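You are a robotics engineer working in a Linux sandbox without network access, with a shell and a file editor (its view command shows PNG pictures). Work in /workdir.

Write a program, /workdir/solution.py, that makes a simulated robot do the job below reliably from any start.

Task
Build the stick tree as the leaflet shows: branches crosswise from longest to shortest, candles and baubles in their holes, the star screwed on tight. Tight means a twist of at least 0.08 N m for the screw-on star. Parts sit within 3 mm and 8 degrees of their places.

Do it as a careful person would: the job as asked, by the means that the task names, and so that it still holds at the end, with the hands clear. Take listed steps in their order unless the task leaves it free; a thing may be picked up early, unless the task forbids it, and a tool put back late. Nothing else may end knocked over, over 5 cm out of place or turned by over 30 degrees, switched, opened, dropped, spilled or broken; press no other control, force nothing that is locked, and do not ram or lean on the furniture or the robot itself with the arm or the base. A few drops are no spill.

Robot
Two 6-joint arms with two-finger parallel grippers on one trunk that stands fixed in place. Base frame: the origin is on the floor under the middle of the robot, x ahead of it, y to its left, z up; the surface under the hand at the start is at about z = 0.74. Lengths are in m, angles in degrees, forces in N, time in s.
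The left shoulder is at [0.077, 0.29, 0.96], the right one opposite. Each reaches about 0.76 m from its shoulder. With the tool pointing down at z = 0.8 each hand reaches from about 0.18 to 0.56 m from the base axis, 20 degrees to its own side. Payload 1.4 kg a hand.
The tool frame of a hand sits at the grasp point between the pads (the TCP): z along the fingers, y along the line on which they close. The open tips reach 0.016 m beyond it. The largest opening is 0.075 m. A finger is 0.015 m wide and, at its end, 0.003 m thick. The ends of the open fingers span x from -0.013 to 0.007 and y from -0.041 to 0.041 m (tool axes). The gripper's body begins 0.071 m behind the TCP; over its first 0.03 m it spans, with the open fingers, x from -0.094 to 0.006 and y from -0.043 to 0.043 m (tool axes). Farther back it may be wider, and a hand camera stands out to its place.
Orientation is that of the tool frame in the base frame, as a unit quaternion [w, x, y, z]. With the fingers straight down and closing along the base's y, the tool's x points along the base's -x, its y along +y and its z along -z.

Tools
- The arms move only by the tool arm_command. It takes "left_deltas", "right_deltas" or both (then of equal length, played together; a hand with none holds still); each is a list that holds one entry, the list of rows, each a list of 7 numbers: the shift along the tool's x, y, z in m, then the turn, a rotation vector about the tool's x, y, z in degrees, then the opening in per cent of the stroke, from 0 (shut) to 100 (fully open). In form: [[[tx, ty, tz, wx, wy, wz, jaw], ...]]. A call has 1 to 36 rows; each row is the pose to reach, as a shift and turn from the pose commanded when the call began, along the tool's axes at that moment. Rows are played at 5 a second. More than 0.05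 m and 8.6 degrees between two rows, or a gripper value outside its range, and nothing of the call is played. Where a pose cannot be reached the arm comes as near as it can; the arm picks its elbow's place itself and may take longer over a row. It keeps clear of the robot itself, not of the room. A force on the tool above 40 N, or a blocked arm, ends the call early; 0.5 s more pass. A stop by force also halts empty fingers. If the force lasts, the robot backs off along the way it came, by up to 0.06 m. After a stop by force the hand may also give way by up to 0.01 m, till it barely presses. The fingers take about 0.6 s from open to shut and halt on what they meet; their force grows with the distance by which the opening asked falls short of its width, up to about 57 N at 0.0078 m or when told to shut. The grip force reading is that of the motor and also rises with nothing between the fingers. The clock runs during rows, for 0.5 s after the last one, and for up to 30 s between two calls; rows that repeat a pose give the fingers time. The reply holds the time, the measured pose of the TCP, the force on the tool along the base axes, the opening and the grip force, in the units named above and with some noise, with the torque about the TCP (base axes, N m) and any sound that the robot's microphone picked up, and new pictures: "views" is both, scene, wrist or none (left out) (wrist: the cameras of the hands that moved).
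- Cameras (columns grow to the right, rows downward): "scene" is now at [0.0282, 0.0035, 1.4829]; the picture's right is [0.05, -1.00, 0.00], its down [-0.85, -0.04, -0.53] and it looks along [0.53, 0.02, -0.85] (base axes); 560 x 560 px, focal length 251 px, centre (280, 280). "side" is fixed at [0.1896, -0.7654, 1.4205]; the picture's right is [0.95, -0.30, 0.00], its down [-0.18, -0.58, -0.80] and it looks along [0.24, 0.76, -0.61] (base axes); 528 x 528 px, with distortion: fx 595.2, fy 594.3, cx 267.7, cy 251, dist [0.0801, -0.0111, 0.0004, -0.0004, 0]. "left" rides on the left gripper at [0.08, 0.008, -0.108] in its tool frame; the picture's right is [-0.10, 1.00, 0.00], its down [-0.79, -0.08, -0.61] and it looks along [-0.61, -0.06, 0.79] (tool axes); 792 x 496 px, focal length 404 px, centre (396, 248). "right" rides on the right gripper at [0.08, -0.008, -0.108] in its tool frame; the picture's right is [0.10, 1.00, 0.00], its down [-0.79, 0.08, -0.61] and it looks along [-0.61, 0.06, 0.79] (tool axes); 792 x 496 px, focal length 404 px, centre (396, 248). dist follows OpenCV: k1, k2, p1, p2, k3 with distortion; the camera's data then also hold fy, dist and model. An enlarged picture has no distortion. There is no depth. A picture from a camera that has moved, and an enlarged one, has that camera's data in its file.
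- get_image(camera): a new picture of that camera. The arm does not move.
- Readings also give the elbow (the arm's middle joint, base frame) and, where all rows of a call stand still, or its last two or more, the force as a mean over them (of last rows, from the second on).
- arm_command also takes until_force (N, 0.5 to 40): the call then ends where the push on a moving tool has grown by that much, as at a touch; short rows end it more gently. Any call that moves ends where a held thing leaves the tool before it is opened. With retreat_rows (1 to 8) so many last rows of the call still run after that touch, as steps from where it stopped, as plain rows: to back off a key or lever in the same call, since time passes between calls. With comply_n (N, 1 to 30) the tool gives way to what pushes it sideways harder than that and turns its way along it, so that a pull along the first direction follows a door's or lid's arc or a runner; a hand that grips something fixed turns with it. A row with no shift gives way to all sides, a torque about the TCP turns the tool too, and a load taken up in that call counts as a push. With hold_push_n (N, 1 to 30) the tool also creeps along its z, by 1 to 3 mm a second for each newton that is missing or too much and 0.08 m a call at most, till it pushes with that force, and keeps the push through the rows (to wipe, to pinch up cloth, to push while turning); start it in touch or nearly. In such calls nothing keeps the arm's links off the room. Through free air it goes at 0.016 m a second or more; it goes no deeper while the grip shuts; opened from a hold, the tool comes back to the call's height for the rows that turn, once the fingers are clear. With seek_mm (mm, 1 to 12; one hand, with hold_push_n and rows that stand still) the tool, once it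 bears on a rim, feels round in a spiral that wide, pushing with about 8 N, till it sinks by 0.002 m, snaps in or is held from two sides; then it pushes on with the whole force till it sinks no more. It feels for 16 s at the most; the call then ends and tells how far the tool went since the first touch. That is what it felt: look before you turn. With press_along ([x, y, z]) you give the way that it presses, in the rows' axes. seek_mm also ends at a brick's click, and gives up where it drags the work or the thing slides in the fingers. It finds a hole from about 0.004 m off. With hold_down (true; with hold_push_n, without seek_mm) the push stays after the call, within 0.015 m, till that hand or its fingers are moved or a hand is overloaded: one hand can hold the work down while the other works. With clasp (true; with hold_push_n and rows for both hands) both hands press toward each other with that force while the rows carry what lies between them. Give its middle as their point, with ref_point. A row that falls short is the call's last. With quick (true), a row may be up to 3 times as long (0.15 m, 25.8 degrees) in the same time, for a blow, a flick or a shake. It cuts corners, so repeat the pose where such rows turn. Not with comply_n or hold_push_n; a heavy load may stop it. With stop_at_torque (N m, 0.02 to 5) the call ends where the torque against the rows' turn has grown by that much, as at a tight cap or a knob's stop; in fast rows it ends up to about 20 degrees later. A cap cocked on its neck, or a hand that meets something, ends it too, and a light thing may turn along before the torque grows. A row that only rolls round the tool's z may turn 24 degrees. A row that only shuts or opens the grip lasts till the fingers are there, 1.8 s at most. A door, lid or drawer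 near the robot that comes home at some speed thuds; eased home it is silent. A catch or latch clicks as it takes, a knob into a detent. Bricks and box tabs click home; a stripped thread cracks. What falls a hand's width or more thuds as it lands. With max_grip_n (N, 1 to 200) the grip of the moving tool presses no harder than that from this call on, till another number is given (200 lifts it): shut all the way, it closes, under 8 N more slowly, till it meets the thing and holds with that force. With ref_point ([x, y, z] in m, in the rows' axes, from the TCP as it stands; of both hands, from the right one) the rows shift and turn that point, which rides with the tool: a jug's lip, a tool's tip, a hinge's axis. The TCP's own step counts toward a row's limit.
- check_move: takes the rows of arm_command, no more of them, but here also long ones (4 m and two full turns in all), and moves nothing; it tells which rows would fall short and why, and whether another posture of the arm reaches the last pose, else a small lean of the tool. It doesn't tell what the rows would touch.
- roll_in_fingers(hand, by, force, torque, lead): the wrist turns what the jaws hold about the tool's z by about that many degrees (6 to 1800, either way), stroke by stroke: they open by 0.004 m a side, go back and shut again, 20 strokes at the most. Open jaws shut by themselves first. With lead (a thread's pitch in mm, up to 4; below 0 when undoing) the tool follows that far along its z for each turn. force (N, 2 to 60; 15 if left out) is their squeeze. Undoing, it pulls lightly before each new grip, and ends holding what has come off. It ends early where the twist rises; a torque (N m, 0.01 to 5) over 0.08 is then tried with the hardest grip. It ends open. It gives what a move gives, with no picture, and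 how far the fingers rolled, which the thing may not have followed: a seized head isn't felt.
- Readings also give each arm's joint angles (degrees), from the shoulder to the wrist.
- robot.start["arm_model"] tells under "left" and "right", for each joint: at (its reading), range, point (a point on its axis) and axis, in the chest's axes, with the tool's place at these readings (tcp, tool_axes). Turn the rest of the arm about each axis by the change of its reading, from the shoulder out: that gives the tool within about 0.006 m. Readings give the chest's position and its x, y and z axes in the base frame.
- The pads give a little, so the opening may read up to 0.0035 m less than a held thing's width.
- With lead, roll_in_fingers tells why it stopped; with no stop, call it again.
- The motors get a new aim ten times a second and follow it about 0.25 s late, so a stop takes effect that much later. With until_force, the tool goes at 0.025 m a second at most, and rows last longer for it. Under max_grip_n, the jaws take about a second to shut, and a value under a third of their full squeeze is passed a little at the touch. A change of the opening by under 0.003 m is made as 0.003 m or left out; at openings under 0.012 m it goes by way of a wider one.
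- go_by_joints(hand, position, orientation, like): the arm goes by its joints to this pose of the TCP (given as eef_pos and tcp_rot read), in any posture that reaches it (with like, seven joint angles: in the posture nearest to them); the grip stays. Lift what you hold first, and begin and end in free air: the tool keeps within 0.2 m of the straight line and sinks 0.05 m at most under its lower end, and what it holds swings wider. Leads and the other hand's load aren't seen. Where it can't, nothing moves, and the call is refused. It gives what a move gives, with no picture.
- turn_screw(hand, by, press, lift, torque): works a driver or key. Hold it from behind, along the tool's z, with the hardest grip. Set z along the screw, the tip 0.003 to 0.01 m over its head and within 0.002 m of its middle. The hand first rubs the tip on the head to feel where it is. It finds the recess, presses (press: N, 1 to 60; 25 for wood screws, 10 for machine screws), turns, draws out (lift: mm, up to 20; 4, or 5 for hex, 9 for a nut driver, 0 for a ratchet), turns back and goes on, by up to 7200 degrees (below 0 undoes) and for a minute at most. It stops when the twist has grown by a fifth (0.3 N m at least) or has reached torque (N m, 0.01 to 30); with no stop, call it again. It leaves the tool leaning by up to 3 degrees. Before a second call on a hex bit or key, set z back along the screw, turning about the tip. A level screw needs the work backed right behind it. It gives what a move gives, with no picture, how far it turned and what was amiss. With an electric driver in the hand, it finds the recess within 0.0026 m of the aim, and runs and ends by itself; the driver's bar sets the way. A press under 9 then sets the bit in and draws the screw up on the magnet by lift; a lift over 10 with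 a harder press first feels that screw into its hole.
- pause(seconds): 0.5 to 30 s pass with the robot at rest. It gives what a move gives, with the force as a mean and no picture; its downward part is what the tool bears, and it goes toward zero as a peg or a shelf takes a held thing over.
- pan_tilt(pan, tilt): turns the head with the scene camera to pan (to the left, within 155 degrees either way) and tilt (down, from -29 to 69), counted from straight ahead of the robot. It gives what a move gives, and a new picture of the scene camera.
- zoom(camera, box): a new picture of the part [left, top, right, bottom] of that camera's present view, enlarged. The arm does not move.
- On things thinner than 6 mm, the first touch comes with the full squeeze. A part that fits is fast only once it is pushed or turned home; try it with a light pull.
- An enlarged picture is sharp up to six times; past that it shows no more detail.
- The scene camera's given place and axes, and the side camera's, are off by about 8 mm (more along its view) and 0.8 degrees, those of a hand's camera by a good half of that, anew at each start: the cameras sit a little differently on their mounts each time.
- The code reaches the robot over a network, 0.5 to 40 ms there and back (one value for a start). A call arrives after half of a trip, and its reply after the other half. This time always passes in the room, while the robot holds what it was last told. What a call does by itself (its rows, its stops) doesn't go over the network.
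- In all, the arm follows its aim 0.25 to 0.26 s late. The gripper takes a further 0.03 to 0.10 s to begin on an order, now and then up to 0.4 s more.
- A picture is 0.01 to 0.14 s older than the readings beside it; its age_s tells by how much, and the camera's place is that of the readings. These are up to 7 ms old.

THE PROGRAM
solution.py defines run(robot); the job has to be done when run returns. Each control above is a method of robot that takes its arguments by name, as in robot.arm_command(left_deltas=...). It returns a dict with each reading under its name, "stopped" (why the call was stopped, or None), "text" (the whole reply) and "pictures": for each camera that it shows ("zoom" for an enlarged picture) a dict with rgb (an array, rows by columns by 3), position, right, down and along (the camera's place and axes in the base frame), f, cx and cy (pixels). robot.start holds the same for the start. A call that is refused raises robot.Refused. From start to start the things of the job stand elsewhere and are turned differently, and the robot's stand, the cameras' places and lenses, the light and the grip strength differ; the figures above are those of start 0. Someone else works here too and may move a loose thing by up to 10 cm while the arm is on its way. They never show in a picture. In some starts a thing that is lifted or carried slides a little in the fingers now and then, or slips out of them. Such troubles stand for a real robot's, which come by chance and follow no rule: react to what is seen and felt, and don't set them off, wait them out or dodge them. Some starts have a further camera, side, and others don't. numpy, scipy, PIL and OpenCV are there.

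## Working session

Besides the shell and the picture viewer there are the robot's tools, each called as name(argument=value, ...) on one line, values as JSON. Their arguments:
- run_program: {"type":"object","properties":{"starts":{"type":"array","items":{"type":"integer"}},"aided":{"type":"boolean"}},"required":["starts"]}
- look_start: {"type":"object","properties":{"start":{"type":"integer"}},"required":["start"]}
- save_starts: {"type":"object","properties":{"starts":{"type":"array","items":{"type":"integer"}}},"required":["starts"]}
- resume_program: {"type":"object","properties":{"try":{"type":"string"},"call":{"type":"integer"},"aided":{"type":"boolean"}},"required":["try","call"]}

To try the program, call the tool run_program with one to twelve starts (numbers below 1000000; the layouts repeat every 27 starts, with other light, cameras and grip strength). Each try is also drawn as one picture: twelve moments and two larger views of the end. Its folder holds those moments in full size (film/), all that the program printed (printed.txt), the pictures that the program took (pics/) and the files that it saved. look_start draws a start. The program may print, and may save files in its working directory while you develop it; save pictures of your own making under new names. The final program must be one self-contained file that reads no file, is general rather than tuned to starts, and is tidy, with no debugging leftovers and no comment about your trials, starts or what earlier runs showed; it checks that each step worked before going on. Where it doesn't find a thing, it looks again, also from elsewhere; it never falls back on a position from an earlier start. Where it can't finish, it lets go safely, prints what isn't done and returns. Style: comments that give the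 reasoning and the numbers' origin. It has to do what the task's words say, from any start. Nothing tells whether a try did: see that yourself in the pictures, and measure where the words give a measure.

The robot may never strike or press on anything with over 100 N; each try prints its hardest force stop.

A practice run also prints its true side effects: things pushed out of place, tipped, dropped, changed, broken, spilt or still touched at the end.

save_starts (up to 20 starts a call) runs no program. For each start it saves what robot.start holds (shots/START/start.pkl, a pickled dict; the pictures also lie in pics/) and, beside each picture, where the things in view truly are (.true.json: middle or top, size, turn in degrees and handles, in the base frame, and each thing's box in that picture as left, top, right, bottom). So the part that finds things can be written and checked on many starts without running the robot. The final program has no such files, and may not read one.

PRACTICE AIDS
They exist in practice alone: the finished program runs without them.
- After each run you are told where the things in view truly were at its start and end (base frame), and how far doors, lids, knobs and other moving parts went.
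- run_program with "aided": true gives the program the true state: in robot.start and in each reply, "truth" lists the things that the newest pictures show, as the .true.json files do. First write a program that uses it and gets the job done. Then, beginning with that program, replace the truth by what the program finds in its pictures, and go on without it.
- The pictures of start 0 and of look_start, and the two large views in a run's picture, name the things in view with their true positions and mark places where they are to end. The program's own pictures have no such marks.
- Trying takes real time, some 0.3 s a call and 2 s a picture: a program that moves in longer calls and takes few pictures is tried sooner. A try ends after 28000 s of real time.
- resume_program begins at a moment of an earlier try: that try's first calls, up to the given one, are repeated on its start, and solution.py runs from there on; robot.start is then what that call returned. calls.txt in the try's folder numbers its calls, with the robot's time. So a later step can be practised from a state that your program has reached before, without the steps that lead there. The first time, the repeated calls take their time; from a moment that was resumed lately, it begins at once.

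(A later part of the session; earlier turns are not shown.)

run_program(starts=[28,29,31,32,36,37,38,44,46,47,50,51], aided=true)

```text
start 28: the program ran to its end; ended at 127 s after 56 calls; force stops 0; side effects: none; picture: runs/028_start28/film.png
truly, at the start (base frame, m): square trunk rod middle [0.574, 0.075, 0.855], turned -90.0 degrees; tree branch middle [0.443, 0.39, 0.759], turned -3.0 degrees; tree branch middle [0.509, -0.262, 0.759], turned -90.0 degrees; tree branch middle [0.417, -0.302, 0.759], turned -110.0 degrees; tree branch middle [0.509, 0.262, 0.759], turned -90.0 degrees; tree branch middle [0.318, 0.266, 0.759], turned 100.0 degrees; tree branch middle [0.286, -0.019, 0.759], turned -122.0 degrees; tree branch middle [0.309, -0.202, 0.759], turned -104.0 degrees; tree branch middle [0.402, 0.208, 0.759], turned 94.0 degrees; wooden candle middle [0.572, 0.165, 0.783], turned -90.0 degrees; wooden candle middle [0.572, -0.165, 0.783], turned -90.0 degrees; wooden candle middle [0.572, 0.22, 0.783], turned -90.0 degrees; wooden candle middle [0.572, -0.22, 0.783], turned -90.0 degrees; wooden bauble middle [0.448, 0.231, 0.764], turned -134.0 degrees; wooden bauble middle [0.572, -0.275, 0.766], turned -90.0 degrees; wooden bauble middle [0.349, 0.152, 0.764], turned 174.0 degrees
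truly, at the end (base frame, m): square trunk rod middle [0.574, 0.075, 0.855], turned -90.0 degrees; tree branch middle [0.443, 0.39, 0.759], turned -3.0 degrees; tree branch middle [0.509, -0.262, 0.759], turned -90.0 degrees; tree branch middle [0.417, -0.302, 0.759], turned -110.0 degrees; tree branch middle [0.509, 0.262, 0.759], turned -90.0 degrees; tree branch middle [0.318, 0.266, 0.759], turned 100.0 degrees; tree branch middle [0.286, -0.019, 0.759], turned -122.0 degrees; tree branch middle [0.309, -0.202, 0.759], turned -104.0 degrees; tree branch middle [0.402, 0.208, 0.759], turned 94.0 degrees; wooden candle middle [0.572, 0.165, 0.783], turned -90.0 degrees; wooden candle middle [0.572, -0.165, 0.783], turned -90.0 degrees; wooden candle middle [0.572, 0.22, 0.783], turned -90.0 degrees; wooden candle middle [0.572, -0.22, 0.783], turned -90.0 degrees; wooden bauble middle [0.448, 0.231, 0.764], turned -134.0 degrees; wooden bauble middle [0.572, -0.275, 0.766], turned -90.0 degrees; wooden bauble middle [0.349, 0.152, 0.764], turned 174.0 degrees
OK ['bauble']

start 29: the program ran to its end; ended at 120 s after 54 calls; force stops 0; side effects: none; picture: runs/028_start29/film.png
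truly, at the start (base frame, m): square trunk rod middle [0.574, 0.125, 0.855], turned -90.0 degrees; tree branch middle [0.362, 0.426, 0.759], turned -95.0 degrees; tree branch middle [0.534, -0.24, 0.759], turned -90.0 degrees; tree branch middle [0.389, -0.212, 0.759], turned -90.0 degrees; tree branch middle [0.515, 0.238, 0.759], turned 79.0 degrees; tree branch middle [0.281, 0.393, 0.759], turned -105.0 degrees; tree branch middle [0.449, -0.212, 0.759], turned -90.0 degrees; tree branch middle [0.306, 0.067, 0.759], turned 61.0 degrees; tree branch middle [0.515, 0.445, 0.759], turned -177.0 degrees; wooden candle middle [0.572, 0.215, 0.783], turned -90.0 degrees; wooden candle middle [0.572, -0.115, 0.783], turned -90.0 degrees; wooden candle middle [0.572, 0.27, 0.783], turned -90.0 degrees; wooden candle middle [0.572, -0.17, 0.783], turned -90.0 degrees; wooden bauble middle [0.542, 0.404, 0.757], turned 66.0 degrees; wooden bauble middle [0.61, -0.18, 0.755], turned -12.0 degrees; wooden bauble middle [0.38, 0.218, 0.764], turned -91.0 degrees
truly, at the end (base frame, m): square trunk rod middle [0.574, 0.125, 0.855], turned -90.0 degrees; tree branch middle [0.362, 0.426, 0.759], turned -95.0 degrees; tree branch middle [0.534, -0.24, 0.759], turned -90.0 degrees; tree branch middle [0.389, -0.212, 0.759], turned -90.0 degrees; tree branch middle [0.515, 0.238, 0.759], turned 79.0 degrees; tree branch middle [0.281, 0.393, 0.759], turned -105.0 degrees; tree branch middle [0.449, -0.212, 0.759], turned -90.0 degrees; tree branch middle [0.306, 0.067, 0.759], turned 61.0 degrees; tree branch middle [0.515, 0.445, 0.759], turned -177.0 degrees; wooden candle middle [0.572, 0.215, 0.783], turned -90.0 degrees; wooden candle middle [0.572, -0.115, 0.783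], turned -90.0 degrees; wooden candle middle [0.572, 0.27, 0.783], turned -90.0 degrees; wooden candle middle [0.572, -0.17, 0.783], turned -90.0 degrees; wooden bauble middle [0.542, 0.404, 0.757], turned 66.0 degrees; wooden bauble middle [0.61, -0.18, 0.755], turned -12.0 degrees; wooden bauble middle [0.38, 0.218, 0.764], turned -91.0 degrees
OK []

start 31: the program ran to its end; ended at 119 s after 51 calls; force stops 0; side effects: none; picture: runs/028_start31/film.png
truly, at the start (base frame, m): square trunk rod middle [0.574, 0.125, 0.855], turned -90.0 degrees; tree branch middle [0.449, 0.312, 0.759], turned -90.0 degrees; tree branch middle [0.525, -0.16, 0.759], turned 83.0 degrees; tree branch middle [0.433, -0.21, 0.759], turned -107.0 degrees; tree branch middle [0.366, 0.369, 0.759], turned 77.0 degrees; tree branch middle [0.29, 0.124, 0.759], turned -54.0 degrees; tree branch middle [0.313, -0.149, 0.759], turned -88.0 degrees; tree branch middle [0.264, -0.014, 0.755], turned -85.0 degrees; tree branch middle [0.485, 0.138, 0.759], turned -178.0 degrees; wooden candle middle [0.572, 0.215, 0.783], turned -90.0 degrees; wooden candle middle [0.572, -0.115, 0.783], turned -90.0 degrees; wooden candle middle [0.572, 0.27, 0.783], turned -90.0 degrees; wooden candle middle [0.572, -0.17, 0.783], turned -90.0 degrees; wooden bauble middle [0.501, 0.2, 0.764], turned -147.0 degrees; wooden bauble middle [0.604, -0.163, 0.755], turned 72.0 degrees; wooden bauble middle [0.547, 0.167, 0.764], turned -171.0 degrees
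truly, at the end (base frame, m): square trunk rod middle [0.574, 0.125, 0.855], turned -90.0 degrees; tree branch middle [0.449, 0.312, 0.759], turned -90.0 degrees; tree branch middle [0.525, -0.16, 0.759], turned 83.0 degrees; tree branch middle [0.433, -0.21, 0.759], turned -107.0 degrees; tree branch middle [0.366, 0.369, 0.759], turned 77.0 degrees; tree branch middle [0.29, 0.124, 0.759], turned -54.0 degrees; tree branch middle [0.313, -0.149, 0.759], turned -88.0 degrees; tree branch middle [0.264, -0.014, 0.755], turned -85.0 degrees; tree branch middle [0.485, 0.138, 0.759], turned -178.0 degrees; wooden candle middle [0.572, 0.215, 0.783], turned -90.0 degrees; wooden candle middle [0.572, -0.115, 0.783], turned -90.0 degrees; wooden candle middle [0.572, 0.27, 0.783], turned -90.0 degrees; wooden candle middle [0.572, -0.17, 0.783], turned -90.0 degrees; wooden bauble middle [0.501, 0.2, 0.764], turned -147.0 degrees; wooden bauble middle [0.604, -0.163, 0.755], turned 72.0 degrees; wooden bauble middle [0.547, 0.167, 0.764], turned -171.0 degrees
OK []

start 32: the program ran to its end; ended at 119 s after 57 calls; force stops 0; side effects: none; picture: runs/028_start32/film.png
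truly, at the start (base frame, m): square trunk rod middle [0.524, 0.125, 0.855], turned -90.0 degrees; tree branch middle [0.399, 0.312, 0.759], turned -90.0 degrees; tree branch middle [0.459, -0.212, 0.759], turned -90.0 degrees; tree branch middle [0.339, -0.212, 0.759], turned -90.0 degrees; tree branch middle [0.459, 0.279, 0.759], turned 91.0 degrees; tree branch middle [0.334, 0.344, 0.759], turned -83.0 degrees; tree branch middle [0.399, -0.212, 0.759], turned -90.0 degrees; tree branch middle [0.257, -0.153, 0.759], turned -72.0 degrees; tree branch middle [0.267, 0.111, 0.759], turned -177.0 degrees; wooden candle middle [0.522, 0.215, 0.783], turned -90.0 degrees; wooden candle middle [0.522, -0.115, 0.783], turned -90.0 degrees; wooden candle middle [0.522, 0.27, 0.783], turned -90.0 degrees; wooden candle middle [0.522, -0.17, 0.783], turned -90.0 degrees; wooden bauble middle [0.499, 0.073, 0.764], turned 15.0 degrees; wooden bauble middle [0.482, -0.061, 0.764], turned -119.0 degrees; wooden bauble middle [0.357, 0.144, 0.764], turned -157.0 degrees
truly, at the end (base frame, m): square trunk rod middle [0.524, 0.125, 0.855], turned -90.0 degrees; tree branch middle [0.399, 0.312, 0.759], turned -90.0 degrees; tree branch middle [0.459, -0.212, 0.759], turned -90.0 degrees; tree branch middle [0.339, -0.212, 0.759], turned -90.0 degrees; tree branch middle [0.459, 0.279, 0.759], turned 91.0 degrees; tree branch middle [0.334, 0.344, 0.759], turned -83.0 degrees; tree branch middle [0.399, -0.212, 0.759], turned -90.0 degrees; tree branch middle [0.257, -0.153, 0.759], turned -72.0 degrees; tree branch middle [0.267, 0.111, 0.759], turned -177.0 degrees; wooden candle middle [0.522, 0.215, 0.783], turned -90.0 degrees; wooden candle middle [0.522, -0.115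, 0.783], turned -90.0 degrees; wooden candle middle [0.522, 0.27, 0.783], turned -90.0 degrees; wooden candle middle [0.522, -0.17, 0.783], turned -90.0 degrees; wooden bauble middle [0.499, 0.073, 0.764], turned 15.0 degrees; wooden bauble middle [0.482, -0.061, 0.764], turned -119.0 degrees; wooden bauble middle [0.357, 0.144, 0.764], turned -157.0 degrees
OK []

start 36: the program ran to its end; ended at 142 s after 62 calls; force stops 0; side effects: none; picture: runs/028_start36/film.png
truly, at the start (base frame, m): square trunk rod middle [0.574, 0.025, 0.855], turned -90.0 degrees; tree branch middle [0.427, 0.317, 0.759], turned 87.0 degrees; tree branch middle [0.515, -0.27, 0.759], turned 94.0 degrees; tree branch middle [0.389, -0.312, 0.759], turned -90.0 degrees; tree branch middle [0.509, 0.212, 0.759], turned -90.0 degrees; tree branch middle [0.303, 0.277, 0.759], turned 84.0 degrees; tree branch middle [0.449, -0.312, 0.759], turned -90.0 degrees; tree branch middle [0.306, -0.32, 0.759], turned -161.0 degrees; tree branch middle [0.308, 0.03, 0.759], turned 59.0 degrees; wooden candle middle [0.572, 0.115, 0.783], turned -90.0 degrees; wooden candle middle [0.572, -0.215, 0.783], turned -90.0 degrees; wooden candle middle [0.572, 0.17, 0.783], turned -90.0 degrees; wooden candle middle [0.572, -0.27, 0.783], turned -90.0 degrees; wooden bauble middle [0.536, -0.091, 0.764], turned 45.0 degrees; wooden bauble middle [0.65, -0.388, 0.748], turned -104.0 degrees; wooden bauble middle [0.381, 0.255, 0.764], turned -115.0 degrees
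truly, at the end (base frame, m): square trunk rod middle [0.574, 0.025, 0.855], turned -90.0 degrees; tree branch middle [0.427, 0.317, 0.759], turned 87.0 degrees; tree branch middle [0.515, -0.27, 0.759], turned 94.0 degrees; tree branch middle [0.389, -0.312, 0.759], turned -90.0 degrees; tree branch middle [0.509, 0.212, 0.759], turned -90.0 degrees; tree branch middle [0.303, 0.277, 0.759], turned 84.0 degrees; tree branch middle [0.449, -0.312, 0.759], turned -90.0 degrees; tree branch middle [0.306, -0.32, 0.759], turned -161.0 degrees; tree branch middle [0.308, 0.03, 0.759], turned 59.0 degrees; wooden candle middle [0.572, 0.115, 0.783], turned -90.0 degrees; wooden candle middle [0.572, -0.215, 0.783], turned -90.0 degrees; wooden candle middle [0.572, 0.17, 0.783], turned -90.0 degrees; wooden candle middle [0.572, -0.27, 0.783], turned -90.0 degrees; wooden bauble middle [0.536, -0.091, 0.764], turned 45.0 degrees; wooden bauble middle [0.65, -0.388, 0.748], turned -104.0 degrees; wooden bauble middle [0.381, 0.255, 0.764], turned -115.0 degrees
OK []

start 37: the program ran to its end; ended at 103 s after 51 calls; force stops 0; side effects: none; picture: runs/028_start37/film.png
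truly, at the start (base frame, m): square trunk rod middle [0.524, 0.125, 0.855], turned -90.0 degrees; tree branch middle [0.399, 0.312, 0.759], turned -90.0 degrees; tree branch middle [0.459, -0.212, 0.759], turned -90.0 degrees; tree branch middle [0.339, -0.212, 0.759], turned -90.0 degrees; tree branch middle [0.463, 0.229, 0.759], turned 88.0 degrees; tree branch middle [0.246, 0.218, 0.759], turned -59.0 degrees; tree branch middle [0.22, -0.203, 0.755], turned 90.0 degrees; tree branch middle [0.215, -0.049, 0.756], turned -76.0 degrees; tree branch middle [0.339, 0.312, 0.759], turned -90.0 degrees; wooden candle middle [0.522, 0.215, 0.783], turned -90.0 degrees; wooden candle middle [0.522, -0.115, 0.783], turned -90.0 degrees; wooden candle middle [0.522, 0.27, 0.783], turned -90.0 degrees; wooden candle middle [0.522, -0.17, 0.783], turned -90.0 degrees; wooden bauble middle [0.539, 0.079, 0.764], turned 60.0 degrees; wooden bauble middle [0.398, -0.209, 0.764], turned -13.0 degrees; wooden bauble middle [0.271, 0.388, 0.764], turned -62.0 degrees
truly, at the end (base frame, m): square trunk rod middle [0.524, 0.125, 0.855], turned -90.0 degrees; tree branch middle [0.399, 0.312, 0.759], turned -90.0 degrees; tree branch middle [0.459, -0.212, 0.759], turned -90.0 degrees; tree branch middle [0.339, -0.212, 0.759], turned -90.0 degrees; tree branch middle [0.463, 0.229, 0.759], turned 88.0 degrees; tree branch middle [0.246, 0.218, 0.759], turned -59.0 degrees; tree branch middle [0.22, -0.203, 0.755], turned 90.0 degrees; tree branch middle [0.215, -0.049, 0.756], turned -76.0 degrees; tree branch middle [0.339, 0.312, 0.759], turned -90.0 degrees; wooden candle middle [0.522, 0.215, 0.783], turned -90.0 degrees; wooden candle middle [0.522, -0.115, 0.783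], turned -90.0 degrees; wooden candle middle [0.522, 0.27, 0.783], turned -90.0 degrees; wooden candle middle [0.522, -0.17, 0.783], turned -90.0 degrees; wooden bauble middle [0.539, 0.079, 0.764], turned 60.0 degrees; wooden bauble middle [0.398, -0.209, 0.764], turned -13.0 degrees; wooden bauble middle [0.271, 0.388, 0.764], turned -62.0 degrees
OK []

start 38: the program ran to its end; ended at 119 s after 54 calls; force stops 0; side effects: none; picture: runs/028_start38/film.png
truly, at the start (base frame, m): square trunk rod middle [0.524, 0.025, 0.855], turned -90.0 degrees; tree branch middle [0.399, 0.212, 0.759], turned -90.0 degrees; tree branch middle [0.489, -0.147, 0.759], turned -6.0 degrees; tree branch middle [0.253, -0.111, 0.759], turned 87.0 degrees; tree branch middle [0.459, 0.212, 0.759], turned -90.0 degrees; tree branch middle [0.324, 0.232, 0.759], turned -64.0 degrees; tree branch middle [0.355, -0.35, 0.759], turned 73.0 degrees; tree branch middle [0.224, -0.348, 0.758], turned 53.0 degrees; tree branch middle [0.255, 0.086, 0.759], turned 150.0 degrees; wooden candle middle [0.522, 0.115, 0.783], turned -90.0 degrees; wooden candle middle [0.522, -0.215, 0.783], turned -90.0 degrees; wooden candle middle [0.522, 0.17, 0.783], turned -90.0 degrees; wooden candle middle [0.522, -0.27, 0.783], turned -90.0 degrees; wooden bauble middle [0.447, 0.347, 0.764], turned -16.0 degrees; wooden bauble middle [0.546, -0.345, 0.764], turned -70.0 degrees; wooden bauble middle [0.509, 0.362, 0.755], turned 81.0 degrees
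truly, at the end (base frame, m): square trunk rod middle [0.524, 0.025, 0.855], turned -90.0 degrees; tree branch middle [0.399, 0.212, 0.759], turned -90.0 degrees; tree branch middle [0.489, -0.147, 0.759], turned -6.0 degrees; tree branch middle [0.253, -0.111, 0.759], turned 87.0 degrees; tree branch middle [0.459, 0.212, 0.759], turned -90.0 degrees; tree branch middle [0.324, 0.232, 0.759], turned -64.0 degrees; tree branch middle [0.355, -0.35, 0.759], turned 73.0 degrees; tree branch middle [0.224, -0.348, 0.758], turned 53.0 degrees; tree branch middle [0.255, 0.086, 0.759], turned 150.0 degrees; wooden candle middle [0.522, 0.115, 0.783], turned -90.0 degrees; wooden candle middle [0.522, -0.215, 0.783], turned -90.0 degrees; wooden candle middle [0.522, 0.17, 0.783], turned -90.0 degrees; wooden candle middle [0.522, -0.27, 0.783], turned -90.0 degrees; wooden bauble middle [0.447, 0.347, 0.764], turned -16.0 degrees; wooden bauble middle [0.546, -0.345, 0.764], turned -70.0 degrees; wooden bauble middle [0.509, 0.362, 0.755], turned 81.0 degrees
OK []

start 44: the program ran to its end; ended at 119 s after 54 calls; force stops 0; side effects: none; picture: runs/028_start44/film.png
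truly, at the start (base frame, m): square trunk rod middle [0.574, 0.025, 0.855], turned -90.0 degrees; tree branch middle [0.449, 0.212, 0.759], turned -90.0 degrees; tree branch middle [0.509, -0.312, 0.759], turned -90.0 degrees; tree branch middle [0.317, -0.298, 0.759], turned 128.0 degrees; tree branch middle [0.507, 0.188, 0.759], turned 82.0 degrees; tree branch middle [0.342, 0.016, 0.759], turned 105.0 degrees; tree branch middle [0.449, -0.312, 0.759], turned -90.0 degrees; tree branch middle [0.307, -0.15, 0.759], turned -41.0 degrees; tree branch middle [0.271, 0.239, 0.757], turned 123.0 degrees; wooden candle middle [0.572, 0.115, 0.783], turned -90.0 degrees; wooden candle middle [0.572, -0.215, 0.783], turned -90.0 degrees; wooden candle middle [0.572, 0.17, 0.783], turned -90.0 degrees; wooden candle middle [0.572, -0.27, 0.783], turned -90.0 degrees; wooden bauble middle [0.405, 0.272, 0.764], turned -144.0 degrees; wooden bauble middle [0.539, -0.139, 0.764], turned 13.0 degrees; wooden bauble middle [0.354, 0.144, 0.764], turned 144.0 degrees
truly, at the end (base frame, m): square trunk rod middle [0.574, 0.025, 0.855], turned -90.0 degrees; tree branch middle [0.449, 0.212, 0.759], turned -90.0 degrees; tree branch middle [0.509, -0.312, 0.759], turned -90.0 degrees; tree branch middle [0.317, -0.298, 0.759], turned 128.0 degrees; tree branch middle [0.507, 0.188, 0.759], turned 82.0 degrees; tree branch middle [0.342, 0.016, 0.759], turned 105.0 degrees; tree branch middle [0.449, -0.312, 0.759], turned -90.0 degrees; tree branch middle [0.307, -0.15, 0.759], turned -41.0 degrees; tree branch middle [0.271, 0.239, 0.757], turned 123.0 degrees; wooden candle middle [0.572, 0.115, 0.783], turned -90.0 degrees; wooden candle middle [0.572, -0.215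, 0.783], turned -90.0 degrees; wooden candle middle [0.572, 0.17, 0.783], turned -90.0 degrees; wooden candle middle [0.572, -0.27, 0.783], turned -90.0 degrees; wooden bauble middle [0.405, 0.272, 0.764], turned -144.0 degrees; wooden bauble middle [0.539, -0.139, 0.764], turned 13.0 degrees; wooden bauble middle [0.354, 0.144, 0.764], turned 144.0 degrees
OK []

start 46: the program ran to its end; ended at 134 s after 57 calls; force stops 0; side effects: none; picture: runs/028_start46/film.png
truly, at the start (base frame, m): square trunk rod middle [0.624, 0.075, 0.855], turned -90.0 degrees; tree branch middle [0.499, 0.262, 0.759], turned -90.0 degrees; tree branch middle [0.559, -0.262, 0.759], turned -90.0 degrees; tree branch middle [0.32, -0.199, 0.756], turned 93.0 degrees; tree branch middle [0.559, 0.262, 0.759], turned -90.0 degrees; tree branch middle [0.314, 0.208, 0.756], turned -101.0 degrees; tree branch middle [0.457, -0.286, 0.759], turned -97.0 degrees; tree branch middle [0.379, -0.262, 0.759], turned -90.0 degrees; tree branch middle [0.401, 0.33, 0.759], turned 31.0 degrees; wooden candle middle [0.622, 0.165, 0.783], turned -90.0 degrees; wooden candle middle [0.622, -0.165, 0.783], turned -90.0 degrees; wooden candle middle [0.622, 0.22, 0.783], turned -90.0 degrees; wooden candle middle [0.622, -0.22, 0.783], turned -90.0 degrees; wooden bauble middle [0.617, 0.03, 0.764], turned 42.0 degrees; wooden bauble middle [0.52, -0.105, 0.764], turned 101.0 degrees; wooden bauble middle [0.395, 0.255, 0.764], turned -69.0 degrees
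truly, at the end (base frame, m): square trunk rod middle [0.624, 0.075, 0.855], turned -90.0 degrees; tree branch middle [0.499, 0.262, 0.759], turned -90.0 degrees; tree branch middle [0.559, -0.262, 0.759], turned -90.0 degrees; tree branch middle [0.32, -0.199, 0.756], turned 93.0 degrees; tree branch middle [0.559, 0.262, 0.759], turned -90.0 degrees; tree branch middle [0.314, 0.208, 0.756], turned -101.0 degrees; tree branch middle [0.457, -0.286, 0.759], turned -97.0 degrees; tree branch middle [0.379, -0.262, 0.759], turned -90.0 degrees; tree branch middle [0.401, 0.33, 0.759], turned 31.0 degrees; wooden candle middle [0.622, 0.165, 0.783], turned -90.0 degrees; wooden candle middle [0.622, -0.165, 0.783], turned -90.0 degrees; wooden candle middle [0.622, 0.22, 0.783], turned -90.0 degrees; wooden candle middle [0.622, -0.22, 0.783], turned -90.0 degrees; wooden bauble middle [0.617, 0.03, 0.764], turned 42.0 degrees; wooden bauble middle [0.52, -0.105, 0.764], turned 101.0 degrees; wooden bauble middle [0.395, 0.255, 0.764], turned -69.0 degrees
OK ['bauble']

start 47: the program ran to its end; ended at 95 s after 48 calls; force stops 0; side effects: none; picture: runs/028_start47/film.png
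truly, at the start (base frame, m): square trunk rod middle [0.524, 0.125, 0.855], turned -90.0 degrees; tree branch middle [0.214, 0.287, 0.756], turned -95.0 degrees; tree branch middle [0.201, -0.221, 0.75], turned 88.0 degrees; tree branch middle [0.339, -0.212, 0.759], turned -90.0 degrees; tree branch middle [0.459, 0.312, 0.759], turned -90.0 degrees; tree branch middle [0.287, 0.329, 0.759], turned 96.0 degrees; tree branch middle [0.45, -0.275, 0.759], turned -91.0 degrees; tree branch middle [0.442, -0.117, 0.759], turned -143.0 degrees; tree branch middle [0.39, 0.394, 0.759], turned -134.0 degrees; wooden candle middle [0.522, 0.215, 0.783], turned -90.0 degrees; wooden candle middle [0.522, -0.115, 0.783], turned -90.0 degrees; wooden candle middle [0.522, 0.27, 0.783], turned -90.0 degrees; wooden candle middle [0.522, -0.17, 0.783], turned -90.0 degrees; wooden bauble middle [0.36, 0.159, 0.764], turned -84.0 degrees; wooden bauble middle [0.444, -0.181, 0.764], turned -88.0 degrees; wooden bauble middle [0.356, 0.308, 0.764], turned 77.0 degrees
truly, at the end (base frame, m): square trunk rod middle [0.524, 0.125, 0.855], turned -90.0 degrees; tree branch middle [0.214, 0.287, 0.756], turned -95.0 degrees; tree branch middle [0.201, -0.221, 0.75], turned 88.0 degrees; tree branch middle [0.339, -0.212, 0.759], turned -90.0 degrees; tree branch middle [0.459, 0.312, 0.759], turned -90.0 degrees; tree branch middle [0.287, 0.329, 0.759], turned 96.0 degrees; tree branch middle [0.45, -0.275, 0.759], turned -91.0 degrees; tree branch middle [0.442, -0.117, 0.759], turned -143.0 degrees; tree branch middle [0.39, 0.394, 0.759], turned -134.0 degrees; wooden candle middle [0.522, 0.215, 0.783], turned -90.0 degrees; wooden candle middle [0.522, -0.115, 0.783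], turned -90.0 degrees; wooden candle middle [0.522, 0.27, 0.783], turned -90.0 degrees; wooden candle middle [0.522, -0.17, 0.783], turned -90.0 degrees; wooden bauble middle [0.36, 0.159, 0.764], turned -84.0 degrees; wooden bauble middle [0.444, -0.181, 0.764], turned -88.0 degrees; wooden bauble middle [0.356, 0.308, 0.764], turned 77.0 degrees
OK []

start 50: the program ran to its end; ended at 138 s after 58 calls; force stops 0; side effects: none; picture: runs/028_start50/film.png
truly, at the start (base frame, m): square trunk rod middle [0.474, 0.125, 0.855], turned -90.0 degrees; tree branch middle [0.349, 0.312, 0.759], turned -90.0 degrees; tree branch middle [0.409, -0.212, 0.759], turned -90.0 degrees; tree branch middle [0.24, 0.026, 0.759], turned -91.0 degrees; tree branch middle [0.409, 0.312, 0.759], turned -90.0 degrees; tree branch middle [0.236, 0.24, 0.759], turned -1.0 degrees; tree branch middle [0.349, -0.212, 0.759], turned -90.0 degrees; tree branch middle [0.214, -0.244, 0.759], turned 95.0 degrees; tree branch middle [0.272, 0.374, 0.759], turned -154.0 degrees; wooden candle middle [0.472, 0.215, 0.783], turned -90.0 degrees; wooden candle middle [0.472, -0.115, 0.783], turned -90.0 degrees; wooden candle middle [0.472, 0.27, 0.783], turned -90.0 degrees; wooden candle middle [0.472, -0.17, 0.783], turned -90.0 degrees; wooden bauble middle [0.36, 0.156, 0.764], turned -77.0 degrees; wooden bauble middle [0.174, -0.148, 0.755], turned -135.0 degrees; wooden bauble middle [0.438, 0.43, 0.764], turned -167.0 degrees
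truly, at the end (base frame, m): square trunk rod middle [0.474, 0.125, 0.855], turned -90.0 degrees; tree branch middle [0.349, 0.312, 0.759], turned -90.0 degrees; tree branch middle [0.409, -0.212, 0.759], turned -90.0 degrees; tree branch middle [0.24, 0.026, 0.759], turned -91.0 degrees; tree branch middle [0.409, 0.312, 0.759], turned -90.0 degrees; tree branch middle [0.236, 0.24, 0.759], turned -1.0 degrees; tree branch middle [0.349, -0.212, 0.759], turned -90.0 degrees; tree branch middle [0.214, -0.244, 0.759], turned 95.0 degrees; tree branch middle [0.272, 0.374, 0.759], turned -154.0 degrees; wooden candle middle [0.472, 0.215, 0.783], turned -90.0 degrees; wooden candle middle [0.472, -0.115, 0.783], turned -90.0 degrees; wooden candle middle [0.472, 0.27, 0.783], turned -90.0 degrees; wooden candle middle [0.472, -0.17, 0.783], turned -90.0 degrees; wooden bauble middle [0.36, 0.156, 0.764], turned -77.0 degrees; wooden bauble middle [0.174, -0.148, 0.755], turned -135.0 degrees; wooden bauble middle [0.438, 0.43, 0.764], turned -167.0 degrees
OK []

start 51: the program ran to its end; ended at 126 s after 56 calls; force stops 0; side effects: none; picture: runs/028_start51/film.png
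truly, at the start (base frame, m): square trunk rod middle [0.574, 0.125, 0.855], turned -90.0 degrees; tree branch middle [0.449, 0.312, 0.759], turned -90.0 degrees; tree branch middle [0.509, -0.212, 0.759], turned -90.0 degrees; tree branch middle [0.305, -0.024, 0.759], turned 60.0 degrees; tree branch middle [0.516, 0.374, 0.759], turned -96.0 degrees; tree branch middle [0.327, 0.256, 0.759], turned 92.0 degrees; tree branch middle [0.449, -0.212, 0.759], turned -90.0 degrees; tree branch middle [0.336, -0.248, 0.759], turned -110.0 degrees; tree branch middle [0.371, 0.427, 0.759], turned 173.0 degrees; wooden candle middle [0.572, 0.215, 0.783], turned -90.0 degrees; wooden candle middle [0.572, -0.115, 0.783], turned -90.0 degrees; wooden candle middle [0.572, -0.17, 0.783], turned -90.0 degrees; wooden bauble middle [0.276, 0.203, 0.754], turned -105.0 degrees; wooden bauble middle [0.523, -0.063, 0.764], turned 33.0 degrees; wooden bauble middle [0.483, 0.147, 0.764], turned -43.0 degrees; wooden bauble middle [0.604, -0.341, 0.755], turned 130.0 degrees
truly, at the end (base frame, m): square trunk rod middle [0.574, 0.125, 0.855], turned -90.0 degrees; tree branch middle [0.449, 0.312, 0.759], turned -90.0 degrees; tree branch middle [0.509, -0.212, 0.759], turned -90.0 degrees; tree branch middle [0.305, -0.024, 0.759], turned 60.0 degrees; tree branch middle [0.516, 0.374, 0.759], turned -96.0 degrees; tree branch middle [0.327, 0.256, 0.759], turned 92.0 degrees; tree branch middle [0.449, -0.212, 0.759], turned -90.0 degrees; tree branch middle [0.336, -0.248, 0.759], turned -110.0 degrees; tree branch middle [0.371, 0.427, 0.759], turned 173.0 degrees; wooden candle middle [0.572, 0.215, 0.783], turned -90.0 degrees; wooden candle middle [0.572, -0.115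, 0.783], turned -90.0 degrees; wooden candle middle [0.572, 0.27, 0.783], turned -90.0 degrees; wooden candle middle [0.572, -0.17, 0.783], turned -90.0 degrees; wooden bauble middle [0.276, 0.203, 0.754], turned -105.0 degrees; wooden bauble middle [0.523, -0.063, 0.764], turned 33.0 degrees; wooden bauble middle [0.483, 0.147, 0.764], turned -43.0 degrees
OK []
```

```bash
cd /workdir; for s in 28 29 31 32 36 37 38 44 46 47 50 51; do echo $s $(grep -h "T0\|T1" runs/028_start$s/dev.txt | awk '{printf "%.0f ", $3}'); done; cat t86.py; cat t83.py; cat rp.py | head -40
```

```text
28 1798974436 1798974676
29 1798974416 1798974660
31 1798974391 1798974633
32 1798974439 1798974671
36 1798974438 1798974740
37 1798974439 1798974648
38 1798974391 1798974634
44 1798974414 1798974656
46 1798974416 1798974673
47 1798974413 1798974603
50 1798974389 1798974660
51 1798974391 1798974642
from rp import *
import time
def tl(r):
    T=r.get('truth') or []
    if isinstance(T,dict): T=T.get('things') or [t for v in T.values() for t in (v['things'] if isinstance(v,dict) else v)]
    return T
if __name__=='__main__':
  for run in sys.argv[1:]:
    L=load_log(run); n=max(e[0] for e in L if e[1]=='zoom' and e[0]<25); job=state(run,'awake'); v=View(zooms(L,n),job.head.copy()); b=job.bench; b.loose=[]
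    b.look_over(v,KIT,[]); print(run,[(round(t.score,2),t.p[:2].round(2).tolist(),round(float(t.T[2,2]),1),round(float(t.p[2]),3)) for t in b.loose if t.name=='bauble'], b.missing(KIT),'%.2f'%min(t.score for t in b.loose if t.name!='bauble'))
    print('    ',[(t['centre'][:2],t['tilt']) for t in tl(L[0][3]) if 'bauble' in t['name']])
    b.find_parts(v,KIT+['rod','candle','bauble','star'],b.room[1:],0.4); print('     extra',[(t.name,round(t.score,2),t.p.round(3).tolist()) for t in b.loose[18:]])
from rp import *
import json
def tl(r):
    T=r.get('truth') or []
    if isinstance(T,dict): T=T.get('things') or [t for v in T.values() for t in (v['things'] if isinstance(v,dict) else v)]
    return T
for run,lo,hi in (('025_start2',600,1100),('025_start18',700,1200),('025_start0',560,1250),('025_start9',0,400)):
    L=load_log(run); last=[]
    print(run)
    for e in L:
        if e[1]=='note' or not (lo<=e[0]<=hi or e[0]==0): continue
        for t in tl(e[3]):
            if 'bauble' in t['name'] and t['centre'][2]<0.772:
                v=np.array([*t['centre'],t['tilt']/3000]); k=t['name']
                if t['tilt']>20 and all(abs(v-u).max()>0.003 for u in last): print('  ',e[0],e[3].get('time_s'),t['centre'],t['tilt'],t['yaw']); last.append(v)
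"""replay helpers: a fake robot that answers picture calls from a log"""
from dv import *
import types
load_src('head','kin','shapes','fit','parts','body','survey','eye','arm','rig','plan','scout','handle','job','devlog',g=globals())
DEV.out=sys.stdout
def P(p): return dict(p,rgb=p['rgb'])
def zooms(L,n):
    Z=[]
    for e in [x for x in L if x[0]<=n and x[1]!='note'][::-1]:
        if e[1]=='zoom': Z.insert(0,P(e[3]['pictures']['zoom']))
        elif Z: break
    return stitched(Z)
def state(run,tag):
    return DEV.load(Job,None,sorted(glob.glob('/workdir/runs/%s*/state_%s_*.pkl'%(run,tag)))[0])
```

```bash
cd /workdir && for s in 28 29 31 32 36 37 38 44 46 47 50 51; do echo == $s $(grep -h "calib" runs/028_start$s/dev.txt | awk '{printf "%s%s ", ($4=="True"?"":"X"), $6}'); grep -h examine runs/028_start$s/dev.txt | cut -c1-90; done
```

```text
== 28 0.8 0.8 0.6 0.7 0.6 0.5 0.6 0.5 0.7 0.6 0.6 0.6 0.6 0.6 0.6 0.6
[46] examine bauble [ 0.533 -0.414  0.751] 0.96 25 up 0.24 False
[49] examine bauble [0.719 0.076 0.756] 0.00 0 up -0.35 True
[52] examine bauble [0.719 0.076 0.756] 0.00 0 up -0.35 True
[55] examine bauble [0.719 0.076 0.756] 0.00 0 up -0.35 True
== 29 X23.8 0.9 0.5 0.7 0.5 0.6 0.6 0.6 0.9 0.7 0.7 0.6 0.6 0.6 0.6 0.6
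[46] examine bauble [ 0.599 -0.277  0.737] 1.00 17 up 1.00 False
[49] examine bauble [0.545 0.405 0.75 ] 0.94 18 up 0.18 True
[52] examine bauble [0.54  0.405 0.753] 0.80 26 up 0.21 False
== 31 0.8 0.7 0.6 0.7 0.5 0.6 0.6 0.6 0.7 0.6 0.7 0.6 0.6 0.6 0.6 0.5
[46] examine bauble [ 0.611 -0.174  0.739] 0.99 21 up 1.00 True
[49] examine bauble [ 0.61  -0.177  0.739] 0.82 23 up 1.00 False
== 32 0.8 0.7 0.8 0.6 0.5 0.5 0.6 0.5 0.7 0.6 0.6 0.6 0.6 0.5 0.6 0.5
[51] examine bauble [ 0.402 -0.352  0.75 ] 1.00 18 up 1.00 True
[54] examine bauble [ 0.402 -0.355  0.749] 0.85 24 up 1.00 False
== 36 0.8 0.8 0.6 0.7 0.6 0.6 0.6 0.6 0.8 0.6 0.6 0.6 0.5 0.5 0.6 0.6
[46] examine bauble [ 0.627 -0.403  0.741] 0.92 25 up 0.29 True
[49] examine bauble [ 0.624 -0.407  0.742] 0.96 27 up 0.29 False
[51] examine bauble [ 0.431 -0.474  0.737] 0.17 17 up 1.00 True
[54] examine bauble [ 0.431 -0.474  0.737] 0.25 8 up 1.00 True
[57] examine bauble [ 0.434 -0.467  0.743] 1.00 27 up 0.24 True
[60] examine bauble [0.376 0.247 0.748] 1.00 18 up 1.00 False
== 37 0.9 0.7 0.9 0.7 0.6 0.6 0.6 0.6 0.7 0.6 0.7 0.6 0.6 0.6 0.6 0.6
[46] examine bauble [ 0.257 -0.281  0.747] 1.00 18 up 1.00 False
[49] examine bauble [0.256 0.402 0.748] 1.00 18 up 1.00 False
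== 38 0.8 0.7 0.6 0.7 0.6 0.6 0.6 0.6 0.7 0.6 0.6 0.6 0.6 0.5 0.6 0.5
[46] examine bauble [ 0.589 -0.445  0.739] 0.94 26 up 1.00 False
[49] examine bauble [0.457 0.352 0.746] 1.00 18 up 1.00 True
[52] examine bauble [0.456 0.353 0.749] 1.00 28 up 1.00 False
== 44 0.9 0.7 0.7 0.7 0.6 0.6 0.6 0.6 0.7 0.6 0.6 0.6 0.5 0.5 0.6 0.6
[46] examine bauble [ 0.485 -0.458  0.753] 0.80 19 up 0.26 True
[49] examine bauble [ 0.485 -0.419  0.752] 0.74 13 up 0.20 False
[52] examine bauble [0.397 0.281 0.748] 1.00 18 up 1.00 False
== 46 0.9 0.7 0.6 0.7 0.5 0.6 0.7 0.6 0.8 0.6 0.6 0.6 0.6 0.6 0.7 0.6
[46] examine bauble [ 0.509 -0.423  0.744] 0.08 21 up 0.99 True
[49] examine bauble [ 0.509 -0.423  0.744] 0.09 18 up 0.99 True
[52] examine bauble [ 0.509 -0.423  0.744] 0.00 20 up 0.99 True
[55] examine bauble [0.372 0.256 0.748] 1.00 18 up 1.00 False
== 47 0.8 0.7 0.9 0.7 0.5 0.6 0.6 0.6 0.8 0.6 0.8 0.6 0.6 0.6 0.6 0.6
[46] examine bauble [ 0.278 -0.326  0.748] 1.00 18 up 1.00 False
== 50 1.0 0.8 0.6 0.6 0.5 0.5 0.7 0.6 0.7 0.6 0.7 0.6 0.6 0.5 0.6 0.6
[46] examine bauble [0.433 0.433 0.747] 0.89 19 up 1.00 False
[49] examine bauble [ 0.348 -0.322  0.747] 1.00 18 up 1.00 False
[51] examine bauble [ 0.168 -0.148  0.738] 0.94 18 up 1.00 True
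[55] examine bauble [ 0.166 -0.147  0.739] 0.98 21 up 1.00 False
== 51 0.7 0.6 0.6 0.7 0.5 0.5 0.6 0.6 0.7 0.8 0.6 0.6 0.6 0.6 0.6 0.6
[46] examine bauble [ 0.616 -0.339  0.737] 0.95 22 up 1.00 False
[49] examine bauble [0.289 0.204 0.736] 1.00 18 up 1.00 True
[52] examine bauble [0.29  0.207 0.737] 0.95 24 up 0.99 True
[55] examine bauble [0.292 0.205 0.738] 0.95 21 up 0.99 True
```

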